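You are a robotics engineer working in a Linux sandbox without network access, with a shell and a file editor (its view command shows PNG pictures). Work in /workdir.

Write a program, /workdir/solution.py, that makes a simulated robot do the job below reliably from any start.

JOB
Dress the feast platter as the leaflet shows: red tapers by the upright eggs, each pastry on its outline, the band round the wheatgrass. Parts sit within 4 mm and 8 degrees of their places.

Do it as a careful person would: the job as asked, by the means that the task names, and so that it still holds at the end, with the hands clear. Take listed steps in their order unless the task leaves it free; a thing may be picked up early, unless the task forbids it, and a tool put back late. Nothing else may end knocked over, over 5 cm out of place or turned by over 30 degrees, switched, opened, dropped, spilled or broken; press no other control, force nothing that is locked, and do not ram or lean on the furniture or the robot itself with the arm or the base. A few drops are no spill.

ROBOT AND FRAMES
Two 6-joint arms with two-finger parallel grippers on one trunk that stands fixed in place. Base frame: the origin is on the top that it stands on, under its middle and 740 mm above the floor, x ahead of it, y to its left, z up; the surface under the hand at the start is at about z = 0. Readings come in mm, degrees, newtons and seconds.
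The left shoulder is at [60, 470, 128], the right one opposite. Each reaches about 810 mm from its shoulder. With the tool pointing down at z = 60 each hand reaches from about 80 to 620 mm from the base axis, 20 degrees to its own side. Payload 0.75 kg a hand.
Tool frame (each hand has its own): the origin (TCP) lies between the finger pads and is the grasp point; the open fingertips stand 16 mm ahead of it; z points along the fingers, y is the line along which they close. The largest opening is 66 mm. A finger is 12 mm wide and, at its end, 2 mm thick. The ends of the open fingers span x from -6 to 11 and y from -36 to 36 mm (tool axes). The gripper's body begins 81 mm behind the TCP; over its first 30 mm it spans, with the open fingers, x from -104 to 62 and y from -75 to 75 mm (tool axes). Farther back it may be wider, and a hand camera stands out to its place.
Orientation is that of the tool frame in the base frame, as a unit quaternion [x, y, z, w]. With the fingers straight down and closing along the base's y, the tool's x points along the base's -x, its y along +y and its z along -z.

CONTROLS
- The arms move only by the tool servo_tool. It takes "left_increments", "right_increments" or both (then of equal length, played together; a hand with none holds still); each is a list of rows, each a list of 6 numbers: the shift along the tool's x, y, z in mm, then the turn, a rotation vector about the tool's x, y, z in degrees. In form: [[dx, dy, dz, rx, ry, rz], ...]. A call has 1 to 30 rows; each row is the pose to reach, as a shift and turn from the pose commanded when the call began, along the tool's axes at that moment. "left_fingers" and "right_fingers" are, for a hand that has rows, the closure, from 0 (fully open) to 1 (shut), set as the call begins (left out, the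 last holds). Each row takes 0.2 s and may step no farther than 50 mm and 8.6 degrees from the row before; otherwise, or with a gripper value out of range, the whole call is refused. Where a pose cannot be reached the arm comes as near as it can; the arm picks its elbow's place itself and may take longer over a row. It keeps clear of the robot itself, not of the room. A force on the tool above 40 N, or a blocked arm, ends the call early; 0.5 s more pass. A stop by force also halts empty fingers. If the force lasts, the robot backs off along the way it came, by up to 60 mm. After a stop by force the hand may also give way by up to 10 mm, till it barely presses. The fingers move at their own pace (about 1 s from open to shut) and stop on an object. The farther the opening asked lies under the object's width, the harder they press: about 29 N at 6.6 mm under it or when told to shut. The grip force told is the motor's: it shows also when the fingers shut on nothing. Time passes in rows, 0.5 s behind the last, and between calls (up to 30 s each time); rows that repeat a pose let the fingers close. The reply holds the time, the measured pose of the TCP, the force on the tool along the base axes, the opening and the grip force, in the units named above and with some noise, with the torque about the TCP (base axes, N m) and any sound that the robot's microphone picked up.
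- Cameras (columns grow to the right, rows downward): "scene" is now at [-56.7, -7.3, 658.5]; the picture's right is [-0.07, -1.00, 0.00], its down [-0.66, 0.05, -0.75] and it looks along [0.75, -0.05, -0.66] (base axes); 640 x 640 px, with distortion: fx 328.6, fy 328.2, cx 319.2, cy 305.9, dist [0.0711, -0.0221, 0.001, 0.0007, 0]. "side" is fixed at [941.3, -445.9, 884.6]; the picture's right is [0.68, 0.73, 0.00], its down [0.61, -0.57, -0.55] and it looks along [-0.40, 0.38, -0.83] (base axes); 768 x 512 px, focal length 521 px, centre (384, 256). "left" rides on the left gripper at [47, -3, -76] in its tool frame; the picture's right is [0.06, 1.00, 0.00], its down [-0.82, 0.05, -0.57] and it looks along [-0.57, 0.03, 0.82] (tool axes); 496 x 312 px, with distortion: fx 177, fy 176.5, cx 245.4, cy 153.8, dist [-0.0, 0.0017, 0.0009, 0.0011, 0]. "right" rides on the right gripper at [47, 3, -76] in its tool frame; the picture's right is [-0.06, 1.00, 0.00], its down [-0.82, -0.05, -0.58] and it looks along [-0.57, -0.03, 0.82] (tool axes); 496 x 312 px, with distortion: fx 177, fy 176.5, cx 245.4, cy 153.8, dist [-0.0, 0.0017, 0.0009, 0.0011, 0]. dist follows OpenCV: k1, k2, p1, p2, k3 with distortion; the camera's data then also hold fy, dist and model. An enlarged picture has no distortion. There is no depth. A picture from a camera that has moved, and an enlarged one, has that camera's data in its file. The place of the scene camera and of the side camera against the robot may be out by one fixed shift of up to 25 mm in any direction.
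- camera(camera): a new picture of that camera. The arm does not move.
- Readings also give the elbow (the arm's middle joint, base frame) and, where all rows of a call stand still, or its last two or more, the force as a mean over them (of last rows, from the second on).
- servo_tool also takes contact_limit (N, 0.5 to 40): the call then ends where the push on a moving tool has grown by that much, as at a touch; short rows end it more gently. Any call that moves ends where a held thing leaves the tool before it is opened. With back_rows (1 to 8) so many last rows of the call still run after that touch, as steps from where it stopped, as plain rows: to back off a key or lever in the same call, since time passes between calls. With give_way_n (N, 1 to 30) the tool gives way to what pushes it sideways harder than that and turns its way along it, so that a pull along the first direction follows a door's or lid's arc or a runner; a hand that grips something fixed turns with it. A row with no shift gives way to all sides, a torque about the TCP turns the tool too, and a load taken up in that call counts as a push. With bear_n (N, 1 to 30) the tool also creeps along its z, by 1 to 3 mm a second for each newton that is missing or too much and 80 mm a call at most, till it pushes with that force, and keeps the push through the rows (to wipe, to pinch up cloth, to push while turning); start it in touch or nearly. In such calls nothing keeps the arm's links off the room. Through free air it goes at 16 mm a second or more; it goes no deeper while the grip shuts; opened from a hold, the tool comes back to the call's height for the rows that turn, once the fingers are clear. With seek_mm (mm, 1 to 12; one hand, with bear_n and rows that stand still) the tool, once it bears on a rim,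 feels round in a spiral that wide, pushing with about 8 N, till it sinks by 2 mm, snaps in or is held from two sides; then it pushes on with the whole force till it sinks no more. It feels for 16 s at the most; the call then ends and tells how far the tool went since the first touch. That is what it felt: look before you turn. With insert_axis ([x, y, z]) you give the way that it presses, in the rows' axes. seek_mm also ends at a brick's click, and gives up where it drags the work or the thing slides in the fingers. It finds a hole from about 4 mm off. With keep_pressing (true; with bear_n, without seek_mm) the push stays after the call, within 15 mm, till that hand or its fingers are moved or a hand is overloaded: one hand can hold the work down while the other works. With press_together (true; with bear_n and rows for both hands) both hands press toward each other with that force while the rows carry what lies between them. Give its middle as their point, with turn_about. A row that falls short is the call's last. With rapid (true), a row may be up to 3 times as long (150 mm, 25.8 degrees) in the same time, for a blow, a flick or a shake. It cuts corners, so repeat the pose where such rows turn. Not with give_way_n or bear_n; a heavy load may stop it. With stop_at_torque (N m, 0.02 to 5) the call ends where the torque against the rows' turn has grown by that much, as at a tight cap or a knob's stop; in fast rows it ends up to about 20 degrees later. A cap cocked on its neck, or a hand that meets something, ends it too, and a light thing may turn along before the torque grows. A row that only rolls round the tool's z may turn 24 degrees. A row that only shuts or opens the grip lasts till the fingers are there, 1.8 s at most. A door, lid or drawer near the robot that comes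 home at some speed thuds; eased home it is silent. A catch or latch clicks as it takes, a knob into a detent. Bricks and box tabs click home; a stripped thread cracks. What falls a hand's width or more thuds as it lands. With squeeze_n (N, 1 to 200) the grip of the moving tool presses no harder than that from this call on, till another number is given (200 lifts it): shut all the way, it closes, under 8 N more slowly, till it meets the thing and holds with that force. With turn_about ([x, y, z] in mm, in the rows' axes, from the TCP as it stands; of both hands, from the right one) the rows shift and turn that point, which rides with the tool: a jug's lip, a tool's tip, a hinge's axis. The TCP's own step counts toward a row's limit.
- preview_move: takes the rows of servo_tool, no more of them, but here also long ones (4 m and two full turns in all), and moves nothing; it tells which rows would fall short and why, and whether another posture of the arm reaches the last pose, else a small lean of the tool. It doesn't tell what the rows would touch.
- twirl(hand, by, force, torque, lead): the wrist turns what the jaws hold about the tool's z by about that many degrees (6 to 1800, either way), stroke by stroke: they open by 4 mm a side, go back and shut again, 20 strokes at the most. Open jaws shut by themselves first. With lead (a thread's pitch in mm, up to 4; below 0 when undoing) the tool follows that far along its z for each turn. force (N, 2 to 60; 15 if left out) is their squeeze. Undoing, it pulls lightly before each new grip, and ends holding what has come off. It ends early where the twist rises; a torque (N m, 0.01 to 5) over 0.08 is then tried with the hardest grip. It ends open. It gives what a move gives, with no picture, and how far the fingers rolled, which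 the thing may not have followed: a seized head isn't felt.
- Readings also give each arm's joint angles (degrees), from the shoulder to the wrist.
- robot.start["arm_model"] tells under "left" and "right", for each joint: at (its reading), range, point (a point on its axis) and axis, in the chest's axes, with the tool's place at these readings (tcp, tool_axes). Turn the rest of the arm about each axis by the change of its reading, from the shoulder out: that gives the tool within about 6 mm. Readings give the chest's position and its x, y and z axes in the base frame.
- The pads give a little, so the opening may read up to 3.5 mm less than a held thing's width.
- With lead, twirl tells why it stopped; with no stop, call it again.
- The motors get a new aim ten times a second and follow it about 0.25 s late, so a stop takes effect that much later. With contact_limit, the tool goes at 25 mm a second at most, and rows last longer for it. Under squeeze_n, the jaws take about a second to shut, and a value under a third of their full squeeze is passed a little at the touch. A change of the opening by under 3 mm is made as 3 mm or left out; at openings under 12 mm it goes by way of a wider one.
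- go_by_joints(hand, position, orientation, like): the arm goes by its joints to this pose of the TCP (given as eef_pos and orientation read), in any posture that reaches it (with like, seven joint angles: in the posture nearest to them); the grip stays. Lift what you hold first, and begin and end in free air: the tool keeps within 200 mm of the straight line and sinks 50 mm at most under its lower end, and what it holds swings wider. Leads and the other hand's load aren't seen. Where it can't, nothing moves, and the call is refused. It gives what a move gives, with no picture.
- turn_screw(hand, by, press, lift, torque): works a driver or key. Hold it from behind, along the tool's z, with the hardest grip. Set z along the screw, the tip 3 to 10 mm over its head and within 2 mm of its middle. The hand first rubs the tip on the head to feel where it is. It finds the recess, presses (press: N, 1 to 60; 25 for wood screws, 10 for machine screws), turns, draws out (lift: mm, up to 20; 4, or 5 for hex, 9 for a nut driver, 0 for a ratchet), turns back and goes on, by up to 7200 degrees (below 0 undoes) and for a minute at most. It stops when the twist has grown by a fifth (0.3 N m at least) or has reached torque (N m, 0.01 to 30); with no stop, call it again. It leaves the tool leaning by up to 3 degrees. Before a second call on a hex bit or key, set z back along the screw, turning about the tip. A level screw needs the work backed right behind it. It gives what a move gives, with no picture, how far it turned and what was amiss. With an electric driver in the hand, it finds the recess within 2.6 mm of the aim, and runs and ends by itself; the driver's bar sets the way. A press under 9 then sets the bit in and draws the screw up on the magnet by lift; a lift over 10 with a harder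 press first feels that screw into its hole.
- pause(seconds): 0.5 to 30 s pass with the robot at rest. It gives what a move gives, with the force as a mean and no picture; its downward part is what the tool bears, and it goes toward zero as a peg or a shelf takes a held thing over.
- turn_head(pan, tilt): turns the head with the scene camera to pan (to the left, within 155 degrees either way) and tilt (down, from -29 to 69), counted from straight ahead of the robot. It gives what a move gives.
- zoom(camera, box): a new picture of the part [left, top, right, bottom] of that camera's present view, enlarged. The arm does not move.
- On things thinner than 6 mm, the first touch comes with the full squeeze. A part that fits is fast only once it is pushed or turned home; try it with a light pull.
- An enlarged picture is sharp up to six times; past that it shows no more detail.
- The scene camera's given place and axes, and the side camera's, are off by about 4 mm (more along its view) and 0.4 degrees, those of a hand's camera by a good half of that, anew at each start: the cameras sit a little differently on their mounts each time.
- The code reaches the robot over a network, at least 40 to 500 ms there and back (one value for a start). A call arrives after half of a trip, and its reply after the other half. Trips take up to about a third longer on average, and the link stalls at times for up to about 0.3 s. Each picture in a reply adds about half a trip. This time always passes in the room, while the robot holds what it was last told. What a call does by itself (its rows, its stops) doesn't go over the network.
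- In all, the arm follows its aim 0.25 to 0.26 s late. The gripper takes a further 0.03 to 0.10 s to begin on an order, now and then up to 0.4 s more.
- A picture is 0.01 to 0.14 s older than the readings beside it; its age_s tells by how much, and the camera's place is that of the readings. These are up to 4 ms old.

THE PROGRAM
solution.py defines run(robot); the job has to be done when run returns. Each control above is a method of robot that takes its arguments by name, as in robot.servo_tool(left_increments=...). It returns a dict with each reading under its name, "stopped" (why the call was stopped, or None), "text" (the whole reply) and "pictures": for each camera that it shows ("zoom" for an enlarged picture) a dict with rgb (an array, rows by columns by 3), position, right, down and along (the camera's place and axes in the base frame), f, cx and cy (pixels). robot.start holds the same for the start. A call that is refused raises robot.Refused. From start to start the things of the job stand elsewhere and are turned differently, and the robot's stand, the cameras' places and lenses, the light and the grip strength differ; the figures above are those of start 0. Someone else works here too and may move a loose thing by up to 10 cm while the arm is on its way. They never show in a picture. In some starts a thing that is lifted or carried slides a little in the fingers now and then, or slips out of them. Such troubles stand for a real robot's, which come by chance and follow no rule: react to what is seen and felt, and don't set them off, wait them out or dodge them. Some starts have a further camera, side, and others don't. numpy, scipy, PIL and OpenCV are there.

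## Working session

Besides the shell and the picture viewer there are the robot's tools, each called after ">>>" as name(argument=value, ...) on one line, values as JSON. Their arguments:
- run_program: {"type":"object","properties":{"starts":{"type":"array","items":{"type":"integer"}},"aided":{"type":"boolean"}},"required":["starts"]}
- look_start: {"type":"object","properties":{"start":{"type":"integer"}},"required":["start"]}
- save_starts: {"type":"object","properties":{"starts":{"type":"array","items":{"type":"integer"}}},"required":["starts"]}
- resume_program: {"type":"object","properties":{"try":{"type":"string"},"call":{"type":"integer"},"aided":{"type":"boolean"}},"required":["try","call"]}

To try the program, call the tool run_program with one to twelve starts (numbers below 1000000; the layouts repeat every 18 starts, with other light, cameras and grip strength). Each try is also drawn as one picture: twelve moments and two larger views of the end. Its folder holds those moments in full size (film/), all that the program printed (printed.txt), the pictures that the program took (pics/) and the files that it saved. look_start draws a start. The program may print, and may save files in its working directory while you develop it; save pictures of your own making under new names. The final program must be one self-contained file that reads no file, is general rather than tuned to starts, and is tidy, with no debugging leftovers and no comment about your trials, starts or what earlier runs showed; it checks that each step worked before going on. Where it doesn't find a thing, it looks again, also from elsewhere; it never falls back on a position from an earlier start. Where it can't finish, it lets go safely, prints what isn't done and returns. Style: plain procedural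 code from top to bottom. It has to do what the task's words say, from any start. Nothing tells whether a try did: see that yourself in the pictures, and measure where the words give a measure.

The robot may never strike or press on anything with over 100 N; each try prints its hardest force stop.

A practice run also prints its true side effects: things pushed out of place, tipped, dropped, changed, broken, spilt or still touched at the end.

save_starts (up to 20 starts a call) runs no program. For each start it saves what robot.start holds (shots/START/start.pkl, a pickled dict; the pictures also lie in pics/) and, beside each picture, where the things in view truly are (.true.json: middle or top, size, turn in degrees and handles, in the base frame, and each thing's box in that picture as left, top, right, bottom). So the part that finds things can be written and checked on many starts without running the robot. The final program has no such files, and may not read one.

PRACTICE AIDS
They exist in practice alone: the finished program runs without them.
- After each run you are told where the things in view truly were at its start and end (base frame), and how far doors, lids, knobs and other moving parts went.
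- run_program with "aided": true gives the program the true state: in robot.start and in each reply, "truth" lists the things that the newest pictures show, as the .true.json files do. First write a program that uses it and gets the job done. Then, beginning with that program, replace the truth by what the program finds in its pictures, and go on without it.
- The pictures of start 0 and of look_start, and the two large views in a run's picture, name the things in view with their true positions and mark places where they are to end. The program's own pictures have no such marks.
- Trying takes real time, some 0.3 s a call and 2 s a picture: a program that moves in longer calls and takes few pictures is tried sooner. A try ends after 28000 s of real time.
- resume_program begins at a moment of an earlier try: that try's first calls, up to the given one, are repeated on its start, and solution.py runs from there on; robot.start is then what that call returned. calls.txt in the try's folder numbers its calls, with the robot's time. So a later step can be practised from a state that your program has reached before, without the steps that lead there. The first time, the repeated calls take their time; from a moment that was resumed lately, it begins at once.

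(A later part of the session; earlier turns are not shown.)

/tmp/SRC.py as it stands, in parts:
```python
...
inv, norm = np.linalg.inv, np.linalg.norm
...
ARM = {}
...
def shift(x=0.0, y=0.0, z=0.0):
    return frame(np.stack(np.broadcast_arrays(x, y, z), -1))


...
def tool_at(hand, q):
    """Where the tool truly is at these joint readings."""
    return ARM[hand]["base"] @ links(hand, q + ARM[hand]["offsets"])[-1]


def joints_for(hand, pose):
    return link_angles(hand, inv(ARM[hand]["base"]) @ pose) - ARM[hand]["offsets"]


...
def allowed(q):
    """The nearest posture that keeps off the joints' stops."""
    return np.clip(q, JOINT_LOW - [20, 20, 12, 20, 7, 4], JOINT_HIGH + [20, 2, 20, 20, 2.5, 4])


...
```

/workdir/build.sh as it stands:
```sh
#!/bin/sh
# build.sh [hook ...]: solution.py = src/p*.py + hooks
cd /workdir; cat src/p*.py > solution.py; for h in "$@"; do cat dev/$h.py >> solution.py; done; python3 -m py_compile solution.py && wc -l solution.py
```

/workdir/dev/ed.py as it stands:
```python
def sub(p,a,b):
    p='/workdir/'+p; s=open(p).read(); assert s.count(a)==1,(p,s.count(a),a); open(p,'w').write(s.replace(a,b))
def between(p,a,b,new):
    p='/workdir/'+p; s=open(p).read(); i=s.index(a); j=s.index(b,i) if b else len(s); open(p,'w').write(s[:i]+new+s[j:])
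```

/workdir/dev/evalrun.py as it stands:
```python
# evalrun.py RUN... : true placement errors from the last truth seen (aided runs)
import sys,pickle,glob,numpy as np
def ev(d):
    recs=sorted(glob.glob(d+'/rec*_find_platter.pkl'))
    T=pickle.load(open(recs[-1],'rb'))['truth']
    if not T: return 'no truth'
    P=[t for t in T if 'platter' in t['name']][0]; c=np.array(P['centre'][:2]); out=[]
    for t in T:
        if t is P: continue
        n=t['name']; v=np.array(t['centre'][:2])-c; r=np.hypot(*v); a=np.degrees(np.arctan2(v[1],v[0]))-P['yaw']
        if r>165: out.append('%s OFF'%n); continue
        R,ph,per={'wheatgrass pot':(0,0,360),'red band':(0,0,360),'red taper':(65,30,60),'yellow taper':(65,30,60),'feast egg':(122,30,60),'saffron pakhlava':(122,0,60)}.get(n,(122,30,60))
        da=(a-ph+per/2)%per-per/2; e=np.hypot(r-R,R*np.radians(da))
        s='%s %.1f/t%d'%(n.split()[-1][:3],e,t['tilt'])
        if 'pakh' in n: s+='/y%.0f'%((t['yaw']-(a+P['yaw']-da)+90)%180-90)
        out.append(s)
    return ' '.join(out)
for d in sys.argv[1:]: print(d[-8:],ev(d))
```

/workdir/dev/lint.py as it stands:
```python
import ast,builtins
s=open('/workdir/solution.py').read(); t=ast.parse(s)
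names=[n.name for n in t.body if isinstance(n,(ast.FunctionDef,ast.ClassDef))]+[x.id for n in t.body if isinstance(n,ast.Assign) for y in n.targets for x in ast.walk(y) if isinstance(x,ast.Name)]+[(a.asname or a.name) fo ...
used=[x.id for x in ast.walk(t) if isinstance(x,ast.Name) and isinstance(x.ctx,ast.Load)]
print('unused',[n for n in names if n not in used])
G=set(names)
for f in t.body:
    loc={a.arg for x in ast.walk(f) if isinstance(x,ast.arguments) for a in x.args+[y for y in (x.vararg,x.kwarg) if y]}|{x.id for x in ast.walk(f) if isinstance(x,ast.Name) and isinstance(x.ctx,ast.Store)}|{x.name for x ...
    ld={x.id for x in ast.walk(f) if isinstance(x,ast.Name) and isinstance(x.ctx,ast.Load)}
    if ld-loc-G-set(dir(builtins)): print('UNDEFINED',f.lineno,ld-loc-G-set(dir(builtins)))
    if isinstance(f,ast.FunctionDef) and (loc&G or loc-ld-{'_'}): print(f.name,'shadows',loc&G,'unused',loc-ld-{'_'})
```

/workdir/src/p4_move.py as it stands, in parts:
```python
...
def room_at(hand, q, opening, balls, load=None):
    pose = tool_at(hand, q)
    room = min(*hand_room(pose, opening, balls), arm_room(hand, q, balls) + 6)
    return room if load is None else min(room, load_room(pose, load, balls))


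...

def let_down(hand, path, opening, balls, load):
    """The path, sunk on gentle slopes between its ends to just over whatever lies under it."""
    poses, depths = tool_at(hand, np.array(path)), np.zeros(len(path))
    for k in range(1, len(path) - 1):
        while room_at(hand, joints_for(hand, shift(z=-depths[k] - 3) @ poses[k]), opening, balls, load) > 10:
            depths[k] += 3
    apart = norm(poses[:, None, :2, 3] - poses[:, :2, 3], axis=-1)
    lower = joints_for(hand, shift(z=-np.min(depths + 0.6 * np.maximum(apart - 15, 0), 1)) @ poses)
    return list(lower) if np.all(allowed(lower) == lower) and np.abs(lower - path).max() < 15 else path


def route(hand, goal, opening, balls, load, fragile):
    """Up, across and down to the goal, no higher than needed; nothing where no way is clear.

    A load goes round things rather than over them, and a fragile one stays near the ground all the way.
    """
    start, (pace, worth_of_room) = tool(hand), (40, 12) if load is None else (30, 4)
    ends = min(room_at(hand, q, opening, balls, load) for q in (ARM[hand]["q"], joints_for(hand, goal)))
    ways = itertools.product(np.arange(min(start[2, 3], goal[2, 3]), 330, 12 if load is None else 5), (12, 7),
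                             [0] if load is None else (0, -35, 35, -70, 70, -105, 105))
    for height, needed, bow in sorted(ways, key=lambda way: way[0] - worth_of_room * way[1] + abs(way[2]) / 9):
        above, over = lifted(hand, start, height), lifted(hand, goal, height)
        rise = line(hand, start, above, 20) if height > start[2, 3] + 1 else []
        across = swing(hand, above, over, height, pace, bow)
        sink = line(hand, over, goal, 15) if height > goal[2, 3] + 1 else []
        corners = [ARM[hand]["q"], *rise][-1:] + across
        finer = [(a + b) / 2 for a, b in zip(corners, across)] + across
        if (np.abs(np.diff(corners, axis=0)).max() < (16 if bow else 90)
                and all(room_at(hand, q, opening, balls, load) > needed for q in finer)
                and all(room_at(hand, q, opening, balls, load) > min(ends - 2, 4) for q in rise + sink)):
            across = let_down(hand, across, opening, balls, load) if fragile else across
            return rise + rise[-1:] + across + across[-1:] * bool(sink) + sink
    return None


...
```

```bash
cd /workdir && python3 - <<'E'
import sys; sys.path.insert(0,'dev')
from ed import *
between('src/p4_move.py','def let_down','def route','''def let_down(hand, path, opening, balls, load):
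    """The path, sunk on gentle slopes between its ends to just over whatever lies under it."""
    poses, depths = tool_at(hand, np.array(path)), np.zeros(len(path))
    for k in range(1, len(path) - 1):
        while room_at(hand, joints_for(hand, shift(z=-depths[k] - 2) @ poses[k]), opening, balls, load) > 9:
            depths[k] += 2
    heights, apart = poses[:, 2, 3], norm(poses[:, None, :2, 3] - poses[:, :2, 3], axis=-1)
    needed = np.max(heights - depths - 0.7 * np.maximum(apart - 14, 0), 1)
    lower = joints_for(hand, shift(z=np.minimum(needed - heights, 0)) @ poses)
    return list(lower) if np.all(allowed(lower) == lower) and np.abs(lower - path).max() < 15 else path


''')
sub('src/p4_move.py','''            across = let_down(hand, across, opening, balls, load) if fragile else across
            return rise + rise[-1:] + across + across[-1:] * bool(sink) + sink
''','''            path = rise + rise[-1:] + across + across[-1:] * bool(sink) + sink
            return let_down(hand, [ARM[hand]["q"], *path], opening, balls, load)[1:] if fragile else path
''')
E
(OMP_NUM_THREADS=1 python3 dev/t_seq.py runs/034_start403 runs/034_start412  >/tmp/s1.txt & OMP_NUM_THREADS=1 python3 dev/t_seq.py runs/034_start407 runs/034_start405 > /tmp/s2.txt; wait); cat /tmp/s1.txt /tmp/s2.txt | tr -d ',' | grep room
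```

```text
[27 27 27 27 19 11 15 29 44 53 33 31 31 25 28 15 17 27 27 27 27 27] room 8.0
[30 30 30 30 30 30 30 30 29 29 29 29 29 37 27 29 30 29 31 31 31 31 31 31 29] room 9.0
[27 27 27 20 11 11 17 22 25 30 28 30 24 26 28 30 19 13 11 11 20 28 30 30 30 30 30 29] room 7.2
[27 23 16 21 21 11 11 11 11 11 11 11 13 16 12 13 11 10 10 25 27 29 22 19 12 10 12 20 25 28 28 28 29 29 29] room 8.0
[30 30 30 30 30 30 30 29 29 29 29 29 29 39 31 29 29 29 31 31 31 31 31 31 29] room 9.1
[27 27 27 27 20 24 31 23 25 30 22 29 24 18 11 10 10 21 30 30 30 30 29 29 29] room 8.3
[27 27 27 23 16 20 28 33 24 26 28 30 26 20 10 10 10 10 10 17 23 27 30 30 25 29 31 31 31 29 29 29] room 8.3
[27 26 20 12 10 11 11 10 10 11 11 10 10 10 10 11 11 10 10 11 11 24 27] room 9.2
[30 30 30 30 30 30 30 30 30 30 30 30 30 30 30 30 28 24 17 10 10 10 10 10 10 10 10 20 22 28 30 30 30 25 25 23 21 23 27 29 31 31 31 31 31 31 30 30 29] room 9.1
[27 24 18 10 10 10 10 11 11 11 11 11 11 12 15 14 11 12 10 10 10 16 23 27 27] room 9.5
[27 27 27 27 24 17 19 21 28 27 27 26 15 10 10 11 11 10 10 11 10 10 21 26 28 29 23 21 17 15 23 27 29 29 29 30 29 29 29] room 8.9
[27 27 27 27 27 21 15 11 11 17 25 33 38 30 31 32 32 29 24 24 33 31 28 24 27 23 19 18 19 22 28 30 30 29 31 31 32 30 30 29] room 8.8
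[27 27 27 27 27 27 23 18 17 22 28 34 27 31 31 31 29 31 31 32 30 27 24 19 18 22 26 27 27 27 27 27] room 10.4
[27 27 27 27 25 20 16 16 15 12 12 11 11 11 13 13 13 12 11 25 29 31 31 34 30 31 30 30 31 31 30 30 30 29] room 9.2
[30 30 30 29 31 24 15 27 27 27 27] room 9.2
[27 27 27 25 20 23 26 30 30 30 27 27 27 19 18 11 22 29 29 30 25 25 24 21 21 18 16 14 11 16 22 26 29 30 30 30 30 30 30 30 31 30 30 29] room 7.0
[27 27 27 24 17 10 10 10 10 13 16 20 10 17 20 29 30 25 29 31 31 31 29 29 29] room 7.9
```

```bash
cd /workdir && ./build.sh && awk 'length>120' solution.py; python3 dev/lint.py; ./build.sh hook_log; cp -r src src_035
```

```text
2459 solution.py
unused ['run']
let_down shadows {'lower'} unused set()
2574 solution.py
```

>>> run_program(starts=[414,415,416,417,419,421,422,423,425,426,427,430], aided=true)

```text
start 414: the program ran to its end; ended at 1550 s after 923 calls; force stops 0; side effects: none; picture: runs/035_start414/film.png
truly, at the start (base frame, mm): copper feast platter middle [522.0, -47.0, 13.0], turned 89.0 degrees; wheatgrass pot middle [493.0, -388.0, 59.0], turned -92.0 degrees; red band middle [529.0, -301.0, 19.0], turned 31.0 degrees; red taper middle [385.0, -435.0, 55.0], turned 90.0 degrees; red taper middle [385.0, -285.0, 55.0], turned 90.0 degrees; red taper middle [438.0, -360.0, 55.0], turned 90.0 degrees; yellow taper middle [385.0, -360.0, 55.0], turned 90.0 degrees; yellow taper middle [438.0, -435.0, 55.0], turned 90.0 degrees; yellow taper middle [438.0, -285.0, 55.0], turned 90.0 degrees; feast egg middle [664.0, -440.0, 27.0], turned 16.0 degrees; feast egg middle [697.0, -354.0, 19.0], turned -104.0 degrees; feast egg middle [665.0, -264.0, 27.0], turned -50.0 degrees; saffron pakhlava middle [393.0, 205.0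, 24.0], turned -179.0 degrees; saffron pakhlava middle [392.0, 280.0, 24.0], turned -179.0 degrees; saffron pakhlava middle [390.0, 355.0, 24.0], turned -179.0 degrees; saffron pakhlava middle [490.0, 207.0, 24.0], turned -179.0 degrees
truly, at the end (base frame, mm): copper feast platter middle [524.0, -49.0, 13.0], turned 93.0 degrees; wheatgrass pot middle [525.0, -49.0, 54.0], turned -136.0 degrees; red band middle [524.0, -49.0, 50.0], turned 62.0 degrees; red taper middle [554.0, 8.0, 50.0], turned -164.0 degrees; red taper middle [460.0, -52.0, 50.0], turned -69.0 degrees; red taper middle [559.0, -103.0, 50.0], turned 15.0 degrees; yellow taper middle [589.0, -46.0, 50.0], turned 108.0 degrees; yellow taper middle [490.0, 5.0, 50.0], turned -35.0 degrees; yellow taper middle [495.0, -106.0, 50.0], turned 43.0 degrees; feast egg middle [591.0, -151.0, 34.0], turned 136.0 degrees; feast egg middle [580.0, 60.0, 34.0], turned -134.0 degrees; feast egg middle [403.0, -55.0, 34.0], turned -75.0 degrees; saffron pakhlava middle [415.0, 7.0, 19.0], turned -27.0 degrees; saffron pakhlava middle [627.0, 19.0, 19.0], turned -147.0 degrees; saffron pakhlava middle [531.0, -171.0, 19.0], turned 94.0 degrees; saffron pakhlava middle [421.0, -117.0, 19.0], turned -148.0 degrees
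The platter is dressed.

start 415: the program ran to its end; ended at 1632 s after 843 calls; force stops 0; side effects: none; picture: runs/035_start415/film.png
truly, at the start (base frame, mm): copper feast platter middle [520.0, -40.0, 13.0], turned 90.0 degrees; wheatgrass pot middle [507.0, -395.0, 59.0], turned -149.0 degrees; red band middle [515.0, -305.0, 19.0], turned 90.0 degrees; red taper middle [385.0, -435.0, 55.0], turned 90.0 degrees; red taper middle [385.0, -285.0, 55.0], turned 90.0 degrees; red taper middle [438.0, -360.0, 55.0], turned 90.0 degrees; yellow taper middle [385.0, -360.0, 55.0], turned 90.0 degrees; yellow taper middle [438.0, -435.0, 55.0], turned 90.0 degrees; yellow taper middle [438.0, -285.0, 55.0], turned 90.0 degrees; feast egg middle [634.0, -404.0, 37.0], turned -102.0 degrees; feast egg middle [692.0, -333.0, 27.0], turned -103.0 degrees; feast egg middle [669.0, -252.0, 27.0], turned 141.0 degrees; saffron pakhlava middle [386.0, 201.0, 24.0], turned 179.0 degrees; saffron pakhlava middle [387.0, 276.0, 24.0], turned 179.0 degrees; saffron pakhlava middle [388.0, 351.0, 24.0], turned 179.0 degrees; saffron pakhlava middle [483.0, 200.0, 24.0], turned 179.0 degrees
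truly, at the end (base frame, mm): copper feast platter middle [523.0, -40.0, 13.0], turned 88.0 degrees; wheatgrass pot middle [523.0, -40.0, 54.0], turned 157.0 degrees; red band middle [523.0, -41.0, 50.0], turned -18.0 degrees; red taper middle [558.0, 14.0, 50.0], turned -158.0 degrees; red taper middle [459.0, -38.0, 50.0], turned -70.0 degrees; red taper middle [553.0, -97.0, 50.0], turned 27.0 degrees; yellow taper middle [587.0, -43.0, 50.0], turned 101.0 degrees; yellow taper middle [493.0, 17.0, 50.0], turned -167.0 degrees; yellow taper middle [489.0, -94.0, 50.0], turned 23.0 degrees; feast egg middle [580.0, -148.0, 34.0], turned 16.0 degrees; feast egg middle [588.0, 63.0, 32.0], turned 118.0 degrees; feast egg middle [401.0, -35.0, 32.0], turned 148.0 degrees; saffron pakhlava middle [628.0, -106.0, 19.0], turned -32.0 degrees; saffron pakhlava middle [527.0, 82.0, 19.0], turned 87.0 degrees; saffron pakhlava middle [420.0, 25.0, 19.0], turned 148.0 degrees; saffron pakhlava middle [414.0, -97.0, 19.0], turned -152.0 degrees
The platter is dressed.

start 416: the program ran to its end; ended at 1740 s after 977 calls; force stops 0; side effects: none; picture: runs/035_start416/film.png
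truly, at the start (base frame, mm): copper feast platter middle [520.0, -40.0, 13.0], turned 90.0 degrees; wheatgrass pot middle [693.0, -345.0, 49.0], turned -51.0 degrees; red band middle [522.0, -264.0, 19.0], turned -67.0 degrees; red taper middle [385.0, -435.0, 55.0], turned 90.0 degrees; red taper middle [385.0, -285.0, 55.0], turned 90.0 degrees; red taper middle [438.0, -360.0, 55.0], turned 90.0 degrees; yellow taper middle [385.0, -360.0, 55.0], turned 90.0 degrees; yellow taper middle [438.0, -435.0, 55.0], turned 90.0 degrees; yellow taper middle [438.0, -285.0, 55.0], turned 90.0 degrees; feast egg middle [600.0, -438.0, 39.0], turned 90.0 degrees; feast egg middle [600.0, -360.0, 39.0], turned 90.0 degrees; feast egg middle [709.0, -259.0, 19.0], turned 87.0 degrees; saffron pakhlava middle [400.0, 205.0, 24.0], turned 180.0 degrees; saffron pakhlava middle [400.0, 280.0, 24.0], turned 180.0 degrees; saffron pakhlava middle [400.0, 355.0, 24.0], turned 180.0 degrees; saffron pakhlava middle [523.0, 175.0, 24.0], turned -90.0 degrees
truly, at the end (base frame, mm): copper feast platter middle [525.0, -43.0, 13.0], turned 93.0 degrees; wheatgrass pot middle [525.0, -43.0, 54.0], turned 0.0 degrees; red band middle [526.0, -43.0, 50.0], turned -137.0 degrees; red taper middle [554.0, 14.0, 50.0], turned 125.0 degrees; red taper middle [461.0, -46.0, 50.0], turned -64.0 degrees; red taper middle [560.0, -97.0, 50.0], turned 17.0 degrees; yellow taper middle [589.0, -40.0, 50.0], turned -165.0 degrees; yellow taper middle [490.0, 11.0, 50.0], turned -103.0 degrees; yellow taper middle [495.0, -100.0, 50.0], turned 44.0 degrees; feast egg middle [403.0, -49.0, 32.0], turned 123.0 degrees; feast egg middle [580.0, 65.0, 32.0], turned -147.0 degrees; feast egg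 middle [591.0, -146.0, 32.0], turned 3.0 degrees; saffron pakhlava middle [627.0, 23.0, 19.0], turned -147.0 degrees; saffron pakhlava middle [531.0, -166.0, 19.0], turned 93.0 degrees; saffron pakhlava middle [421.0, -110.0, 19.0], turned -147.0 degrees; saffron pakhlava middle [518.0, 80.0, 19.0], turned -87.0 degrees
Trouble: a hand did not get to the platter's rim
Trouble: the shekerbura is not as it seemed
The platter is dressed.

start 417: the program ran to its end; ended at 2004 s after 1066 calls; force stops 0; side effects: none; picture: runs/035_start417/film.png
truly, at the start (base frame, mm): copper feast platter middle [522.0, -41.0, 13.0], turned 90.0 degrees; wheatgrass pot middle [545.0, -390.0, 59.0], turned 134.0 degrees; red band middle [536.0, -304.0, 19.0], turned 90.0 degrees; red taper middle [405.0, -433.0, 55.0], turned 90.0 degrees; red taper middle [406.0, -283.0, 55.0], turned 90.0 degrees; red taper middle [458.0, -358.0, 55.0], turned 90.0 degrees; yellow taper middle [405.0, -358.0, 55.0], turned 90.0 degrees; yellow taper middle [458.0, -433.0, 55.0], turned 90.0 degrees; yellow taper middle [459.0, -283.0, 55.0], turned 90.0 degrees; feast egg middle [686.0, -414.0, 27.0], turned -1.0 degrees; feast egg middle [620.0, -360.0, 39.0], turned 90.0 degrees; feast egg middle [621.0, -282.0, 39.0], turned 90.0 degrees; saffron pakhlava middle [406.0, 176.0, 24.0], turned -29.0 degrees; saffron pakhlava middle [386.0, 283.0, 24.0], turned 178.0 degrees; saffron pakhlava middle [389.0, 358.0, 24.0], turned 178.0 degrees; saffron pakhlava middle [502.0, 185.0, 24.0], turned 92.0 degrees
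truly, at the end (base frame, mm): copper feast platter middle [524.0, -44.0, 13.0], turned 92.0 degrees; wheatgrass pot middle [523.0, -44.0, 54.0], turned 102.0 degrees; red band middle [522.0, -43.0, 50.0], turned 12.0 degrees; red taper middle [554.0, 12.0, 50.0], turned 129.0 degrees; red taper middle [459.0, -47.0, 50.0], turned -3.0 degrees; red taper middle [558.0, -99.0, 50.0], turned 15.0 degrees; yellow taper middle [588.0, -42.0, 50.0], turned -106.0 degrees; yellow taper middle [489.0, 10.0, 50.0], turned 166.0 degrees; yellow taper middle [493.0, -101.0, 50.0], turned 67.0 degrees; feast egg middle [402.0, -49.0, 32.0], turned -28.0 degrees; feast egg middle [589.0, -148.0, 34.0], turned -162.0 degrees; feast egg middle [580.0, 64.0, 32.0], turned -28.0 degrees; saffron pakhlava middle [627.0, 21.0, 19.0], turned 33.0 degrees; saffron pakhlava middle [527.0, -168.0, 19.0], turned 93.0 degrees; saffron pakhlava middle [415.0, 13.0, 19.0], turned -27.0 degrees; saffron pakhlava middle [519.0, 78.0, 19.0], turned 92.0 degrees
Trouble: a move was stopped: stopped in row 3 (right hand): the held thing left the tool; the commanded pose is now the measured one
Trouble: the egg is not in the hand
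The platter is dressed.

start 419: the program ran to its end; ended at 1951 s after 949 calls; force stops 0; side effects: none; picture: runs/035_start419/film.png
truly, at the start (base frame, mm): copper feast platter middle [501.0, -34.0, 13.0], turned 90.0 degrees; wheatgrass pot middle [500.0, -441.0, 59.0], turned 25.0 degrees; red band middle [530.0, -309.0, 19.0], turned -33.0 degrees; red taper middle [385.0, -435.0, 55.0], turned 90.0 degrees; red taper middle [385.0, -285.0, 55.0], turned 90.0 degrees; red taper middle [438.0, -360.0, 55.0], turned 90.0 degrees; yellow taper middle [385.0, -360.0, 55.0], turned 90.0 degrees; yellow taper middle [438.0, -435.0, 55.0], turned 90.0 degrees; yellow taper middle [438.0, -285.0, 55.0], turned 90.0 degrees; feast egg middle [600.0, -438.0, 39.0], turned 90.0 degrees; feast egg middle [712.0, -367.0, 19.0], turned 94.0 degrees; feast egg middle [642.0, -259.0, 37.0], turned 127.0 degrees; saffron pakhlava middle [400.0, 205.0, 24.0], turned 180.0 degrees; saffron pakhlava middle [400.0, 280.0, 24.0], turned 180.0 degrees; saffron pakhlava middle [491.0, 356.0, 24.0], turned -104.0 degrees; saffron pakhlava middle [494.0, 180.0, 24.0], turned -163.0 degrees
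truly, at the end (base frame, mm): copper feast platter middle [503.0, -37.0, 13.0], turned 93.0 degrees; wheatgrass pot middle [503.0, -37.0, 54.0], turned -23.0 degrees; red band middle [501.0, -37.0, 50.0], turned 6.0 degrees; red taper middle [533.0, 20.0, 50.0], turned -104.0 degrees; red taper middle [439.0, -40.0, 50.0], turned 9.0 degrees; red taper middle [538.0, -91.0, 50.0], turned 33.0 degrees; yellow taper middle [567.0, -34.0, 50.0], turned 107.0 degrees; yellow taper middle [469.0, 17.0, 50.0], turned -166.0 degrees; yellow taper middle [474.0, -94.0, 50.0], turned 70.0 degrees; feast egg middle [559.0, 71.0, 32.0], turned 3.0 degrees; feast egg middle [569.0, -140.0, 34.0], turned 40.0 degrees; feast egg middle [381.0, -43.0, 32.0], turned 123.0 degrees; saffron pakhlava middle [509.0, -160.0, 19.0], turned 94.0 degrees; saffron pakhlava middle [606.0, 30.0, 19.0], turned -147.0 degrees; saffron pakhlava middle [497.0, 85.0, 19.0], turned -87.0 degrees; saffron pakhlava middle [399.0, -104.0, 19.0], turned 33.0 degrees
Trouble: the egg slipped out
The platter is dressed.

start 421: the program ran to its end; ended at 1490 s after 799 calls; force stops 0; side effects: none; picture: runs/035_start421/film.png
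truly, at the start (base frame, mm): copper feast platter middle [475.0, 15.0, 13.0], turned 93.0 degrees; wheatgrass pot middle [465.0, -365.0, 59.0], turned 90.0 degrees; red band middle [451.0, -227.0, 19.0], turned -61.0 degrees; red taper middle [335.0, -385.0, 55.0], turned 90.0 degrees; red taper middle [335.0, -235.0, 55.0], turned 90.0 degrees; red taper middle [388.0, -310.0, 55.0], turned 90.0 degrees; yellow taper middle [335.0, -310.0, 55.0], turned 90.0 degrees; yellow taper middle [388.0, -385.0, 55.0], turned 90.0 degrees; yellow taper middle [388.0, -235.0, 55.0], turned 90.0 degrees; feast egg middle [636.0, -354.0, 27.0], turned -178.0 degrees; feast egg middle [550.0, -310.0, 40.0], turned 90.0 degrees; feast egg middle [645.0, -211.0, 19.0], turned 53.0 degrees; saffron pakhlava middle [341.0, 243.0, 24.0], turned -7.0 degrees; saffron pakhlava middle [405.0, 323.0, 24.0], turned 162.0 degrees; saffron pakhlava middle [367.0, 413.0, 24.0], turned -70.0 degrees; saffron pakhlava middle [447.0, 255.0, 24.0], turned -180.0 degrees
truly, at the end (base frame, mm): copper feast platter middle [475.0, 15.0, 13.0], turned 95.0 degrees; wheatgrass pot middle [475.0, 15.0, 54.0], turned 26.0 degrees; red band middle [474.0, 16.0, 50.0], turned -160.0 degrees; red taper middle [502.0, 73.0, 50.0], turned 130.0 degrees; red taper middle [411.0, 10.0, 50.0], turned -55.0 degrees; red taper middle [511.0, -37.0, 50.0], turned 1.0 degrees; yellow taper middle [539.0, 20.0, 50.0], turned 153.0 degrees; yellow taper middle [438.0, 67.0, 50.0], turned -126.0 degrees; yellow taper middle [448.0, -43.0, 50.0], turned 24.0 degrees; feast egg middle [545.0, -85.0, 32.0], turned -55.0 degrees; feast egg middle [527.0, 125.0, 34.0], turned -37.0 degrees; feast egg middle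 [353.0, 5.0, 34.0], turned -161.0 degrees; saffron pakhlava middle [586.0, -37.0, 19.0], turned -25.0 degrees; saffron pakhlava middle [375.0, -55.0, 19.0], turned -145.0 degrees; saffron pakhlava middle [485.0, -106.0, 19.0], turned 96.0 degrees; saffron pakhlava middle [464.0, 138.0, 19.0], turned 95.0 degrees
The platter is dressed.

start 422: the program ran to its end; ended at 1492 s after 866 calls; force stops 0; side effects: none; picture: runs/035_start422/film.png
truly, at the start (base frame, mm): copper feast platter middle [520.0, -40.0, 13.0], turned 90.0 degrees; wheatgrass pot middle [494.0, -447.0, 59.0], turned 72.0 degrees; red band middle [529.0, -293.0, 19.0], turned 126.0 degrees; red taper middle [385.0, -435.0, 55.0], turned 90.0 degrees; red taper middle [385.0, -285.0, 55.0], turned 90.0 degrees; red taper middle [438.0, -360.0, 55.0], turned 90.0 degrees; yellow taper middle [385.0, -360.0, 55.0], turned 90.0 degrees; yellow taper middle [438.0, -435.0, 55.0], turned 90.0 degrees; yellow taper middle [438.0, -285.0, 55.0], turned 90.0 degrees; feast egg middle [564.0, -413.0, 37.0], turned 82.0 degrees; feast egg middle [664.0, -386.0, 27.0], turned -27.0 degrees; feast egg middle [668.0, -253.0, 27.0], turned -116.0 degrees; saffron pakhlava middle [385.0, 194.0, 24.0], turned 116.0 degrees; saffron pakhlava middle [401.0, 285.0, 24.0], turned -25.0 degrees; saffron pakhlava middle [389.0, 365.0, 24.0], turned 180.0 degrees; saffron pakhlava middle [473.0, 198.0, 24.0], turned 75.0 degrees
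truly, at the end (base frame, mm): copper feast platter middle [523.0, -38.0, 13.0], turned 87.0 degrees; wheatgrass pot middle [523.0, -38.0, 54.0], turned 33.0 degrees; red band middle [522.0, -37.0, 50.0], turned 101.0 degrees; red taper middle [558.0, 17.0, 50.0], turned 110.0 degrees; red taper middle [459.0, -34.0, 50.0], turned -74.0 degrees; red taper middle [552.0, -95.0, 50.0], turned 7.0 degrees; yellow taper middle [587.0, -41.0, 50.0], turned 140.0 degrees; yellow taper middle [494.0, 19.0, 50.0], turned 165.0 degrees; yellow taper middle [488.0, -91.0, 50.0], turned 33.0 degrees; feast egg middle [578.0, -146.0, 34.0], turned -144.0 degrees; feast egg middle [401.0, -31.0, 34.0], turned -47.0 degrees; feast egg middle [589.0, 65.0, 32.0], turned 117.0 degrees; saffron pakhlava middle [420.0, 31.0, 19.0], turned 148.0 degrees; saffron pakhlava middle [626.0, -104.0, 19.0], turned 147.0 degrees; saffron pakhlava middle [633.0, 18.0, 19.0], turned 27.0 degrees; saffron pakhlava middle [530.0, 85.0, 19.0], turned 87.0 degrees
The platter is dressed.

start 423: the program ran to its end; ended at 1666 s after 966 calls; force stops 0; side effects: none; picture: runs/035_start423/film.png
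truly, at the start (base frame, mm): copper feast platter middle [508.0, -43.0, 13.0], turned 90.0 degrees; wheatgrass pot middle [507.0, -386.0, 59.0], turned 4.0 degrees; red band middle [545.0, -270.0, 19.0], turned -74.0 degrees; red taper middle [385.0, -435.0, 55.0], turned 90.0 degrees; red taper middle [385.0, -285.0, 55.0], turned 90.0 degrees; red taper middle [438.0, -360.0, 55.0], turned 90.0 degrees; yellow taper middle [385.0, -360.0, 55.0], turned 90.0 degrees; yellow taper middle [438.0, -435.0, 55.0], turned 90.0 degrees; yellow taper middle [438.0, -285.0, 55.0], turned 90.0 degrees; feast egg middle [600.0, -438.0, 39.0], turned 90.0 degrees; feast egg middle [680.0, -391.0, 27.0], turned -179.0 degrees; feast egg middle [706.0, -313.0, 19.0], turned -130.0 degrees; saffron pakhlava middle [414.0, 217.0, 24.0], turned 169.0 degrees; saffron pakhlava middle [400.0, 280.0, 24.0], turned 180.0 degrees; saffron pakhlava middle [653.0, 178.0, 21.0], turned 84.0 degrees; saffron pakhlava middle [497.0, 205.0, 24.0], turned 180.0 degrees
truly, at the end (base frame, mm): copper feast platter middle [509.0, -45.0, 13.0], turned 92.0 degrees; wheatgrass pot middle [508.0, -45.0, 54.0], turned -25.0 degrees; red band middle [509.0, -45.0, 50.0], turned -150.0 degrees; red taper middle [539.0, 12.0, 50.0], turned -154.0 degrees; red taper middle [444.0, -47.0, 50.0], turned -125.0 degrees; red taper middle [543.0, -99.0, 50.0], turned -21.0 degrees; yellow taper middle [573.0, -43.0, 50.0], turned 89.0 degrees; yellow taper middle [475.0, 10.0, 50.0], turned 26.0 degrees; yellow taper middle [478.0, -101.0, 50.0], turned 74.0 degrees; feast egg middle [566.0, 63.0, 34.0], turned -10.0 degrees; feast egg middle [573.0, -148.0, 32.0], turned -88.0 degrees; feast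 egg middle [387.0, -49.0, 32.0], turned -28.0 degrees; saffron pakhlava middle [617.0, -103.0, 19.0], turned -28.0 degrees; saffron pakhlava middle [613.0, 20.0, 19.0], turned -147.0 degrees; saffron pakhlava middle [400.0, 14.0, 19.0], turned -28.0 degrees; saffron pakhlava middle [405.0, -108.0, 19.0], turned -149.0 degrees
Trouble: the shekerbura is not as it seemed
The platter is dressed.

start 425: the program ran to its end; ended at 1655 s after 996 calls; force stops 0; side effects: none; picture: runs/035_start425/film.png
truly, at the start (base frame, mm): copper feast platter middle [530.0, 14.0, 13.0], turned -89.0 degrees; wheatgrass pot middle [677.0, -384.0, 49.0], turned 172.0 degrees; red band middle [497.0, -215.0, 19.0], turned -32.0 degrees; red taper middle [385.0, -385.0, 55.0], turned 90.0 degrees; red taper middle [385.0, -235.0, 55.0], turned 90.0 degrees; red taper middle [438.0, -310.0, 55.0], turned 90.0 degrees; yellow taper middle [385.0, -310.0, 55.0], turned 90.0 degrees; yellow taper middle [438.0, -385.0, 55.0], turned 90.0 degrees; yellow taper middle [438.0, -235.0, 55.0], turned 90.0 degrees; feast egg middle [600.0, -388.0, 40.0], turned 90.0 degrees; feast egg middle [684.0, -307.0, 19.0], turned -70.0 degrees; feast egg middle [712.0, -219.0, 19.0], turned 50.0 degrees; saffron pakhlava middle [400.0, 255.0, 24.0], turned 180.0 degrees; saffron pakhlava middle [400.0, 330.0, 24.0], turned 180.0 degrees; saffron pakhlava middle [400.0, 405.0, 24.0], turned 180.0 degrees; saffron pakhlava middle [505.0, 281.0, 24.0], turned 88.0 degrees
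truly, at the end (base frame, mm): copper feast platter middle [530.0, 18.0, 13.0], turned -91.0 degrees; wheatgrass pot middle [530.0, 18.0, 54.0], turned -110.0 degrees; red band middle [529.0, 18.0, 50.0], turned -83.0 degrees; red taper middle [500.0, 75.0, 50.0], turned -131.0 degrees; red taper middle [497.0, -37.0, 50.0], turned -7.0 degrees; red taper middle [595.0, 17.0, 50.0], turned 174.0 degrees; yellow taper middle [561.0, -38.0, 50.0], turned -39.0 degrees; yellow taper middle [563.0, 73.0, 50.0], turned 148.0 degrees; yellow taper middle [466.0, 20.0, 50.0], turned -36.0 degrees; feast egg middle [652.0, 15.0, 32.0], turned -91.0 degrees; feast egg middle [467.0, -86.0, 34.0], turned -54.0 degrees; feast egg middle [472.0, 125.0, 34.0], turned 165.0 degrees; saffron pakhlava middle [533.0, 141.0, 19.0], turned -91.0 degrees; saffron pakhlava middle [425.0, 82.0, 19.0], turned 149.0 degrees; saffron pakhlava middle [635.0, -46.0, 19.0], turned -31.0 degrees; saffron pakhlava middle [639.0, 78.0, 19.0], turned 29.0 degrees
Trouble: the egg slipped out
Trouble: the right hand was stopped: stopped in row 2 (right hand): the held thing left the tool; the commanded pose is now the measured one
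Trouble: the pakhlava is not as it seemed
The platter is dressed.

start 426: the program ran to its end; ended at 2049 s after 1083 calls; force stops 0; side effects: none; picture: runs/035_start426/film.png
truly, at the start (base frame, mm): copper feast platter middle [539.0, -42.0, 13.0], turned 89.0 degrees; wheatgrass pot middle [501.0, -433.0, 59.0], turned -149.0 degrees; red band middle [523.0, -271.0, 19.0], turned 23.0 degrees; red taper middle [385.0, -435.0, 55.0], turned 90.0 degrees; red taper middle [385.0, -285.0, 55.0], turned 90.0 degrees; red taper middle [438.0, -360.0, 55.0], turned 90.0 degrees; yellow taper middle [385.0, -360.0, 55.0], turned 90.0 degrees; yellow taper middle [438.0, -435.0, 55.0], turned 90.0 degrees; yellow taper middle [438.0, -285.0, 55.0], turned 90.0 degrees; feast egg middle [600.0, -438.0, 39.0], turned 90.0 degrees; feast egg middle [706.0, -403.0, 19.0], turned -88.0 degrees; feast egg middle [676.0, -328.0, 27.0], turned -145.0 degrees; saffron pakhlava middle [407.0, 189.0, 24.0], turned -94.0 degrees; saffron pakhlava middle [387.0, 287.0, 24.0], turned 178.0 degrees; saffron pakhlava middle [389.0, 362.0, 24.0], turned 178.0 degrees; saffron pakhlava middle [481.0, 209.0, 24.0], turned 178.0 degrees
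truly, at the end (base frame, mm): copper feast platter middle [539.0, -41.0, 13.0], turned 87.0 degrees; wheatgrass pot middle [539.0, -41.0, 54.0], turned 146.0 degrees; red band middle [539.0, -40.0, 50.0], turned -54.0 degrees; red taper middle [574.0, 13.0, 50.0], turned 128.0 degrees; red taper middle [475.0, -37.0, 50.0], turned 25.0 degrees; red taper middle [569.0, -98.0, 50.0], turned -3.0 degrees; yellow taper middle [603.0, -44.0, 50.0], turned 143.0 degrees; yellow taper middle [509.0, 16.0, 50.0], turned -113.0 degrees; yellow taper middle [504.0, -95.0, 50.0], turned 10.0 degrees; feast egg middle [595.0, -149.0, 32.0], turned 177.0 degrees; feast egg middle [417.0, -35.0, 32.0], turned -63.0 degrees; feast egg middle [605.0, 62.0, 32.0], turned 177.0 degrees; saffron pakhlava middle [430.0, -98.0, 19.0], turned 28.0 degrees; saffron pakhlava middle [642.0, -107.0, 19.0], turned -32.0 degrees; saffron pakhlava middle [648.0, 16.0, 19.0], turned 29.0 degrees; saffron pakhlava middle [545.0, 83.0, 19.0], turned 88.0 degrees
Trouble: the egg is not as it seemed
Trouble: a hand did not get to the platter's rim
The platter is dressed.

start 427: the program ran to its end; ended at 1886 s after 917 calls; force stops 0; side effects: none; picture: runs/035_start427/film.png
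truly, at the start (base frame, mm): copper feast platter middle [546.0, -31.0, 13.0], turned 89.0 degrees; wheatgrass pot middle [490.0, -446.0, 59.0], turned 9.0 degrees; red band middle [515.0, -305.0, 19.0], turned 90.0 degrees; red taper middle [385.0, -435.0, 55.0], turned 90.0 degrees; red taper middle [385.0, -285.0, 55.0], turned 90.0 degrees; red taper middle [438.0, -360.0, 55.0], turned 90.0 degrees; yellow taper middle [385.0, -360.0, 55.0], turned 90.0 degrees; yellow taper middle [438.0, -435.0, 55.0], turned 90.0 degrees; yellow taper middle [438.0, -285.0, 55.0], turned 90.0 degrees; feast egg middle [682.0, -421.0, 27.0], turned -99.0 degrees; feast egg middle [692.0, -345.0, 27.0], turned 4.0 degrees; feast egg middle [667.0, -260.0, 27.0], turned -49.0 degrees; saffron pakhlava middle [387.0, 201.0, 24.0], turned -179.0 degrees; saffron pakhlava middle [386.0, 276.0, 24.0], turned -179.0 degrees; saffron pakhlava middle [385.0, 351.0, 24.0], turned -179.0 degrees; saffron pakhlava middle [487.0, 237.0, 24.0], turned -96.0 degrees
truly, at the end (base frame, mm): copper feast platter middle [548.0, -33.0, 13.0], turned 93.0 degrees; wheatgrass pot middle [547.0, -33.0, 54.0], turned -61.0 degrees; red band middle [546.0, -34.0, 50.0], turned 34.0 degrees; red taper middle [577.0, 25.0, 50.0], turned 117.0 degrees; red taper middle [484.0, -36.0, 50.0], turned -67.0 degrees; red taper middle [582.0, -87.0, 50.0], turned -1.0 degrees; yellow taper middle [612.0, -30.0, 50.0], turned 147.0 degrees; yellow taper middle [513.0, 21.0, 50.0], turned -131.0 degrees; yellow taper middle [518.0, -90.0, 50.0], turned 13.0 degrees; feast egg middle [426.0, -39.0, 32.0], turned -117.0 degrees; feast egg middle [614.0, -135.0, 34.0], turned 107.0 degrees; feast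 egg middle [603.0, 76.0, 32.0], turned -177.0 degrees; saffron pakhlava middle [650.0, 35.0, 19.0], turned -147.0 degrees; saffron pakhlava middle [657.0, -87.0, 19.0], turned 153.0 degrees; saffron pakhlava middle [438.0, 22.0, 19.0], turned -26.0 degrees; saffron pakhlava middle [541.0, 91.0, 19.0], turned -87.0 degrees
Trouble: a move was stopped: stopped in row 4 (left hand): the held thing left the tool; the commanded pose is now the measured one
Trouble: the platter was not found
The platter is dressed.

start 430: the program ran to its end; ended at 2198 s after 1107 calls; force stops 0; side effects: none; picture: runs/035_start430/film.png
truly, at the start (base frame, mm): copper feast platter middle [520.0, -40.0, 13.0], turned 90.0 degrees; wheatgrass pot middle [546.0, -441.0, 59.0], turned -76.0 degrees; red band middle [492.0, -338.0, 19.0], turned -171.0 degrees; red taper middle [385.0, -435.0, 55.0], turned 90.0 degrees; red taper middle [385.0, -285.0, 55.0], turned 90.0 degrees; red taper middle [438.0, -360.0, 55.0], turned 90.0 degrees; yellow taper middle [385.0, -360.0, 55.0], turned 90.0 degrees; yellow taper middle [438.0, -435.0, 55.0], turned 90.0 degrees; yellow taper middle [438.0, -285.0, 55.0], turned 90.0 degrees; feast egg middle [686.0, -393.0, 27.0], turned 169.0 degrees; feast egg middle [600.0, -360.0, 39.0], turned 90.0 degrees; feast egg middle [683.0, -311.0, 27.0], turned 101.0 degrees; saffron pakhlava middle [400.0, 205.0, 24.0], turned 180.0 degrees; saffron pakhlava middle [400.0, 280.0, 24.0], turned 180.0 degrees; saffron pakhlava middle [400.0, 355.0, 24.0], turned 180.0 degrees; saffron pakhlava middle [694.0, 282.0, 14.0], turned -93.0 degrees
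truly, at the end (base frame, mm): copper feast platter middle [522.0, -42.0, 13.0], turned 92.0 degrees; wheatgrass pot middle [522.0, -42.0, 54.0], turned 154.0 degrees; red band middle [522.0, -42.0, 50.0], turned 27.0 degrees; red taper middle [552.0, 14.0, 50.0], turned -105.0 degrees; red taper middle [458.0, -45.0, 50.0], turned -66.0 degrees; red taper middle [556.0, -97.0, 50.0], turned 19.0 degrees; yellow taper middle [586.0, -40.0, 50.0], turned 92.0 degrees; yellow taper middle [488.0, 12.0, 50.0], turned -34.0 degrees; yellow taper middle [492.0, -99.0, 50.0], turned 171.0 degrees; feast egg middle [587.0, -146.0, 32.0], turned -88.0 degrees; feast egg middle [400.0, -47.0, 34.0], turned 106.0 degrees; feast egg middle [579.0, 66.0, 32.0], turned 32.0 degrees; saffron pakhlava middle [418.0, -109.0, 19.0], turned -147.0 degrees; saffron pakhlava middle [528.0, -166.0, 19.0], turned 93.0 degrees; saffron pakhlava middle [518.0, 81.0, 19.0], turned 92.0 degrees; saffron pakhlava middle [414.0, 14.0, 19.0], turned 153.0 degrees
Trouble: turning the platter was stopped: stopped in row 4 (left hand): the held thing left the tool; the commanded pose is now the measured one
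Trouble: the egg slipped out
The platter is dressed.
```

```bash
cd /workdir && ls runs | tail -15 && OMP_NUM_THREADS=1 python3 dev/evalrun.py runs/035_* 2>&1 | tail -80
```

```text
034_start411
034_start412
034_start413
035_start414
035_start415
035_start416
035_start417
035_start419
035_start421
035_start422
035_start423
035_start425
035_start426
035_start427
035_start430
start414 pot 1.0/t0 ban 0.0/t0 tap 1.0/t0 tap 1.0/t0 tap 0.7/t0 tap 0.4/t0 tap 1.5/t0 tap 1.0/t0 egg 0.6/t3 egg 0.7/t2 egg 0.9/t1 pak 0.7/t0/y0 pak 1.7/t0/y0 pak 0.6/t0/y1 pak 1.7/t0/y-1
start415 pot 0.0/t0 ban 1.0/t0 tap 1.3/t0 tap 1.0/t0 tap 0.6/t0 tap 1.2/t0 tap 0.6/t0 tap 1.2/t0 egg 0.4/t0 egg 0.6/t0 egg 0.7/t0 pak 2.0/t0/y0 pak 0.3/t0/y-1 pak 0.6/t0/y0 pak 1.3/t0/y0
start416 pot 0.0/t0 ban 1.0/t0 tap 1.0/t0 tap 1.0/t0 tap 0.7/t0 tap 1.0/t0 tap 0.7/t0 tap 1.0/t0 egg 0.4/t0 egg 0.8/t0 egg 0.8/t1 pak 0.5/t0/y0 pak 1.2/t0/y0 pak 1.8/t0/y0 pak 1.3/t0/y0
start417 pot 1.0/t0 ban 2.2/t0 tap 1.5/t0 tap 0.7/t0 tap 0.5/t0 tap 1.0/t0 tap 1.3/t0 tap 0.6/t0 egg 0.7/t0 egg 0.6/t1 egg 1.3/t0 pak 0.6/t0/y1 pak 2.4/t0/y1 pak 1.3/t0/y1 pak 0.7/t0/y0
start419 pot 0.0/t0 ban 2.0/t0 tap 1.0/t0 tap 1.0/t0 tap 0.7/t0 tap 1.0/t0 tap 1.5/t0 tap 1.0/t0 egg 0.9/t0 egg 0.8/t3 egg 0.4/t0 pak 1.2/t0/y1 pak 0.9/t0/y0 pak 0.4/t0/y0 pak 1.8/t0/y0
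start421 pot 0.0/t0 ban 1.4/t0 tap 1.0/t0 tap 1.0/t0 tap 1.8/t0 tap 1.0/t0 tap 1.3/t0 tap 1.0/t0 egg 0.1/t0 egg 0.7/t2 egg 0.8/t1 pak 0.6/t0/y0 pak 0.1/t0/y0 pak 0.8/t0/y1 pak 1.5/t0/y0
start422 pot 0.0/t0 ban 1.4/t0 tap 0.6/t0 tap 1.1/t0 tap 1.0/t0 tap 1.0/t0 tap 1.0/t0 tap 1.6/t0 egg 0.8/t0 egg 0.6/t1 egg 0.8/t0 pak 2.6/t0/y1 pak 0.8/t0/y0 pak 1.4/t0/y0 pak 1.3/t0/y0
start423 pot 1.0/t0 ban 0.0/t0 tap 0.6/t0 tap 0.3/t0 tap 1.2/t0 tap 1.0/t0 tap 0.5/t0 tap 1.5/t0 egg 0.4/t1 egg 0.8/t0 egg 0.3/t0 pak 0.8/t0/y0 pak 0.6/t0/y1 pak 2.1/t0/y0 pak 1.7/t0/y-1
start425 pot 0.0/t0 ban 1.0/t0 tap 1.5/t0 tap 0.9/t0 tap 0.1/t0 tap 1.0/t0 tap 0.9/t0 tap 1.3/t0 egg 0.9/t0 egg 0.6/t0 egg 1.2/t0 pak 1.3/t0/y0 pak 1.2/t0/y-0 pak 1.2/t0/y0 pak 2.4/t0/y0
start426 pot 0.0/t0 ban 1.0/t0 tap 0.7/t0 tap 1.1/t0 tap 1.0/t0 tap 1.0/t0 tap 1.0/t0 tap 0.7/t0 egg 0.9/t0 egg 0.4/t0 egg 0.8/t0 pak 1.6/t0/y1 pak 0.8/t0/y1 pak 1.6/t0/y2 pak 2.2/t0/y1
start427 pot 1.0/t0 ban 2.2/t0 tap 0.5/t0 tap 1.0/t0 tap 1.5/t0 tap 1.0/t0 tap 0.7/t0 tap 1.0/t0 egg 0.4/t0 egg 0.5/t1 egg 0.5/t0 pak 1.6/t0/y0 pak 1.4/t0/y0 pak 1.4/t0/y1 pak 2.3/t0/y0
start430 pot 0.0/t0 ban 0.0/t0 tap 1.5/t0 tap 1.2/t0 tap 0.5/t0 tap 1.0/t0 tap 1.2/t0 tap 0.6/t0 egg 0.6/t0 egg 0.7/t1 egg 0.4/t0 pak 2.4/t0/y1 pak 2.7/t0/y1 pak 1.1/t0/y0 pak 1.3/t0/y1
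```

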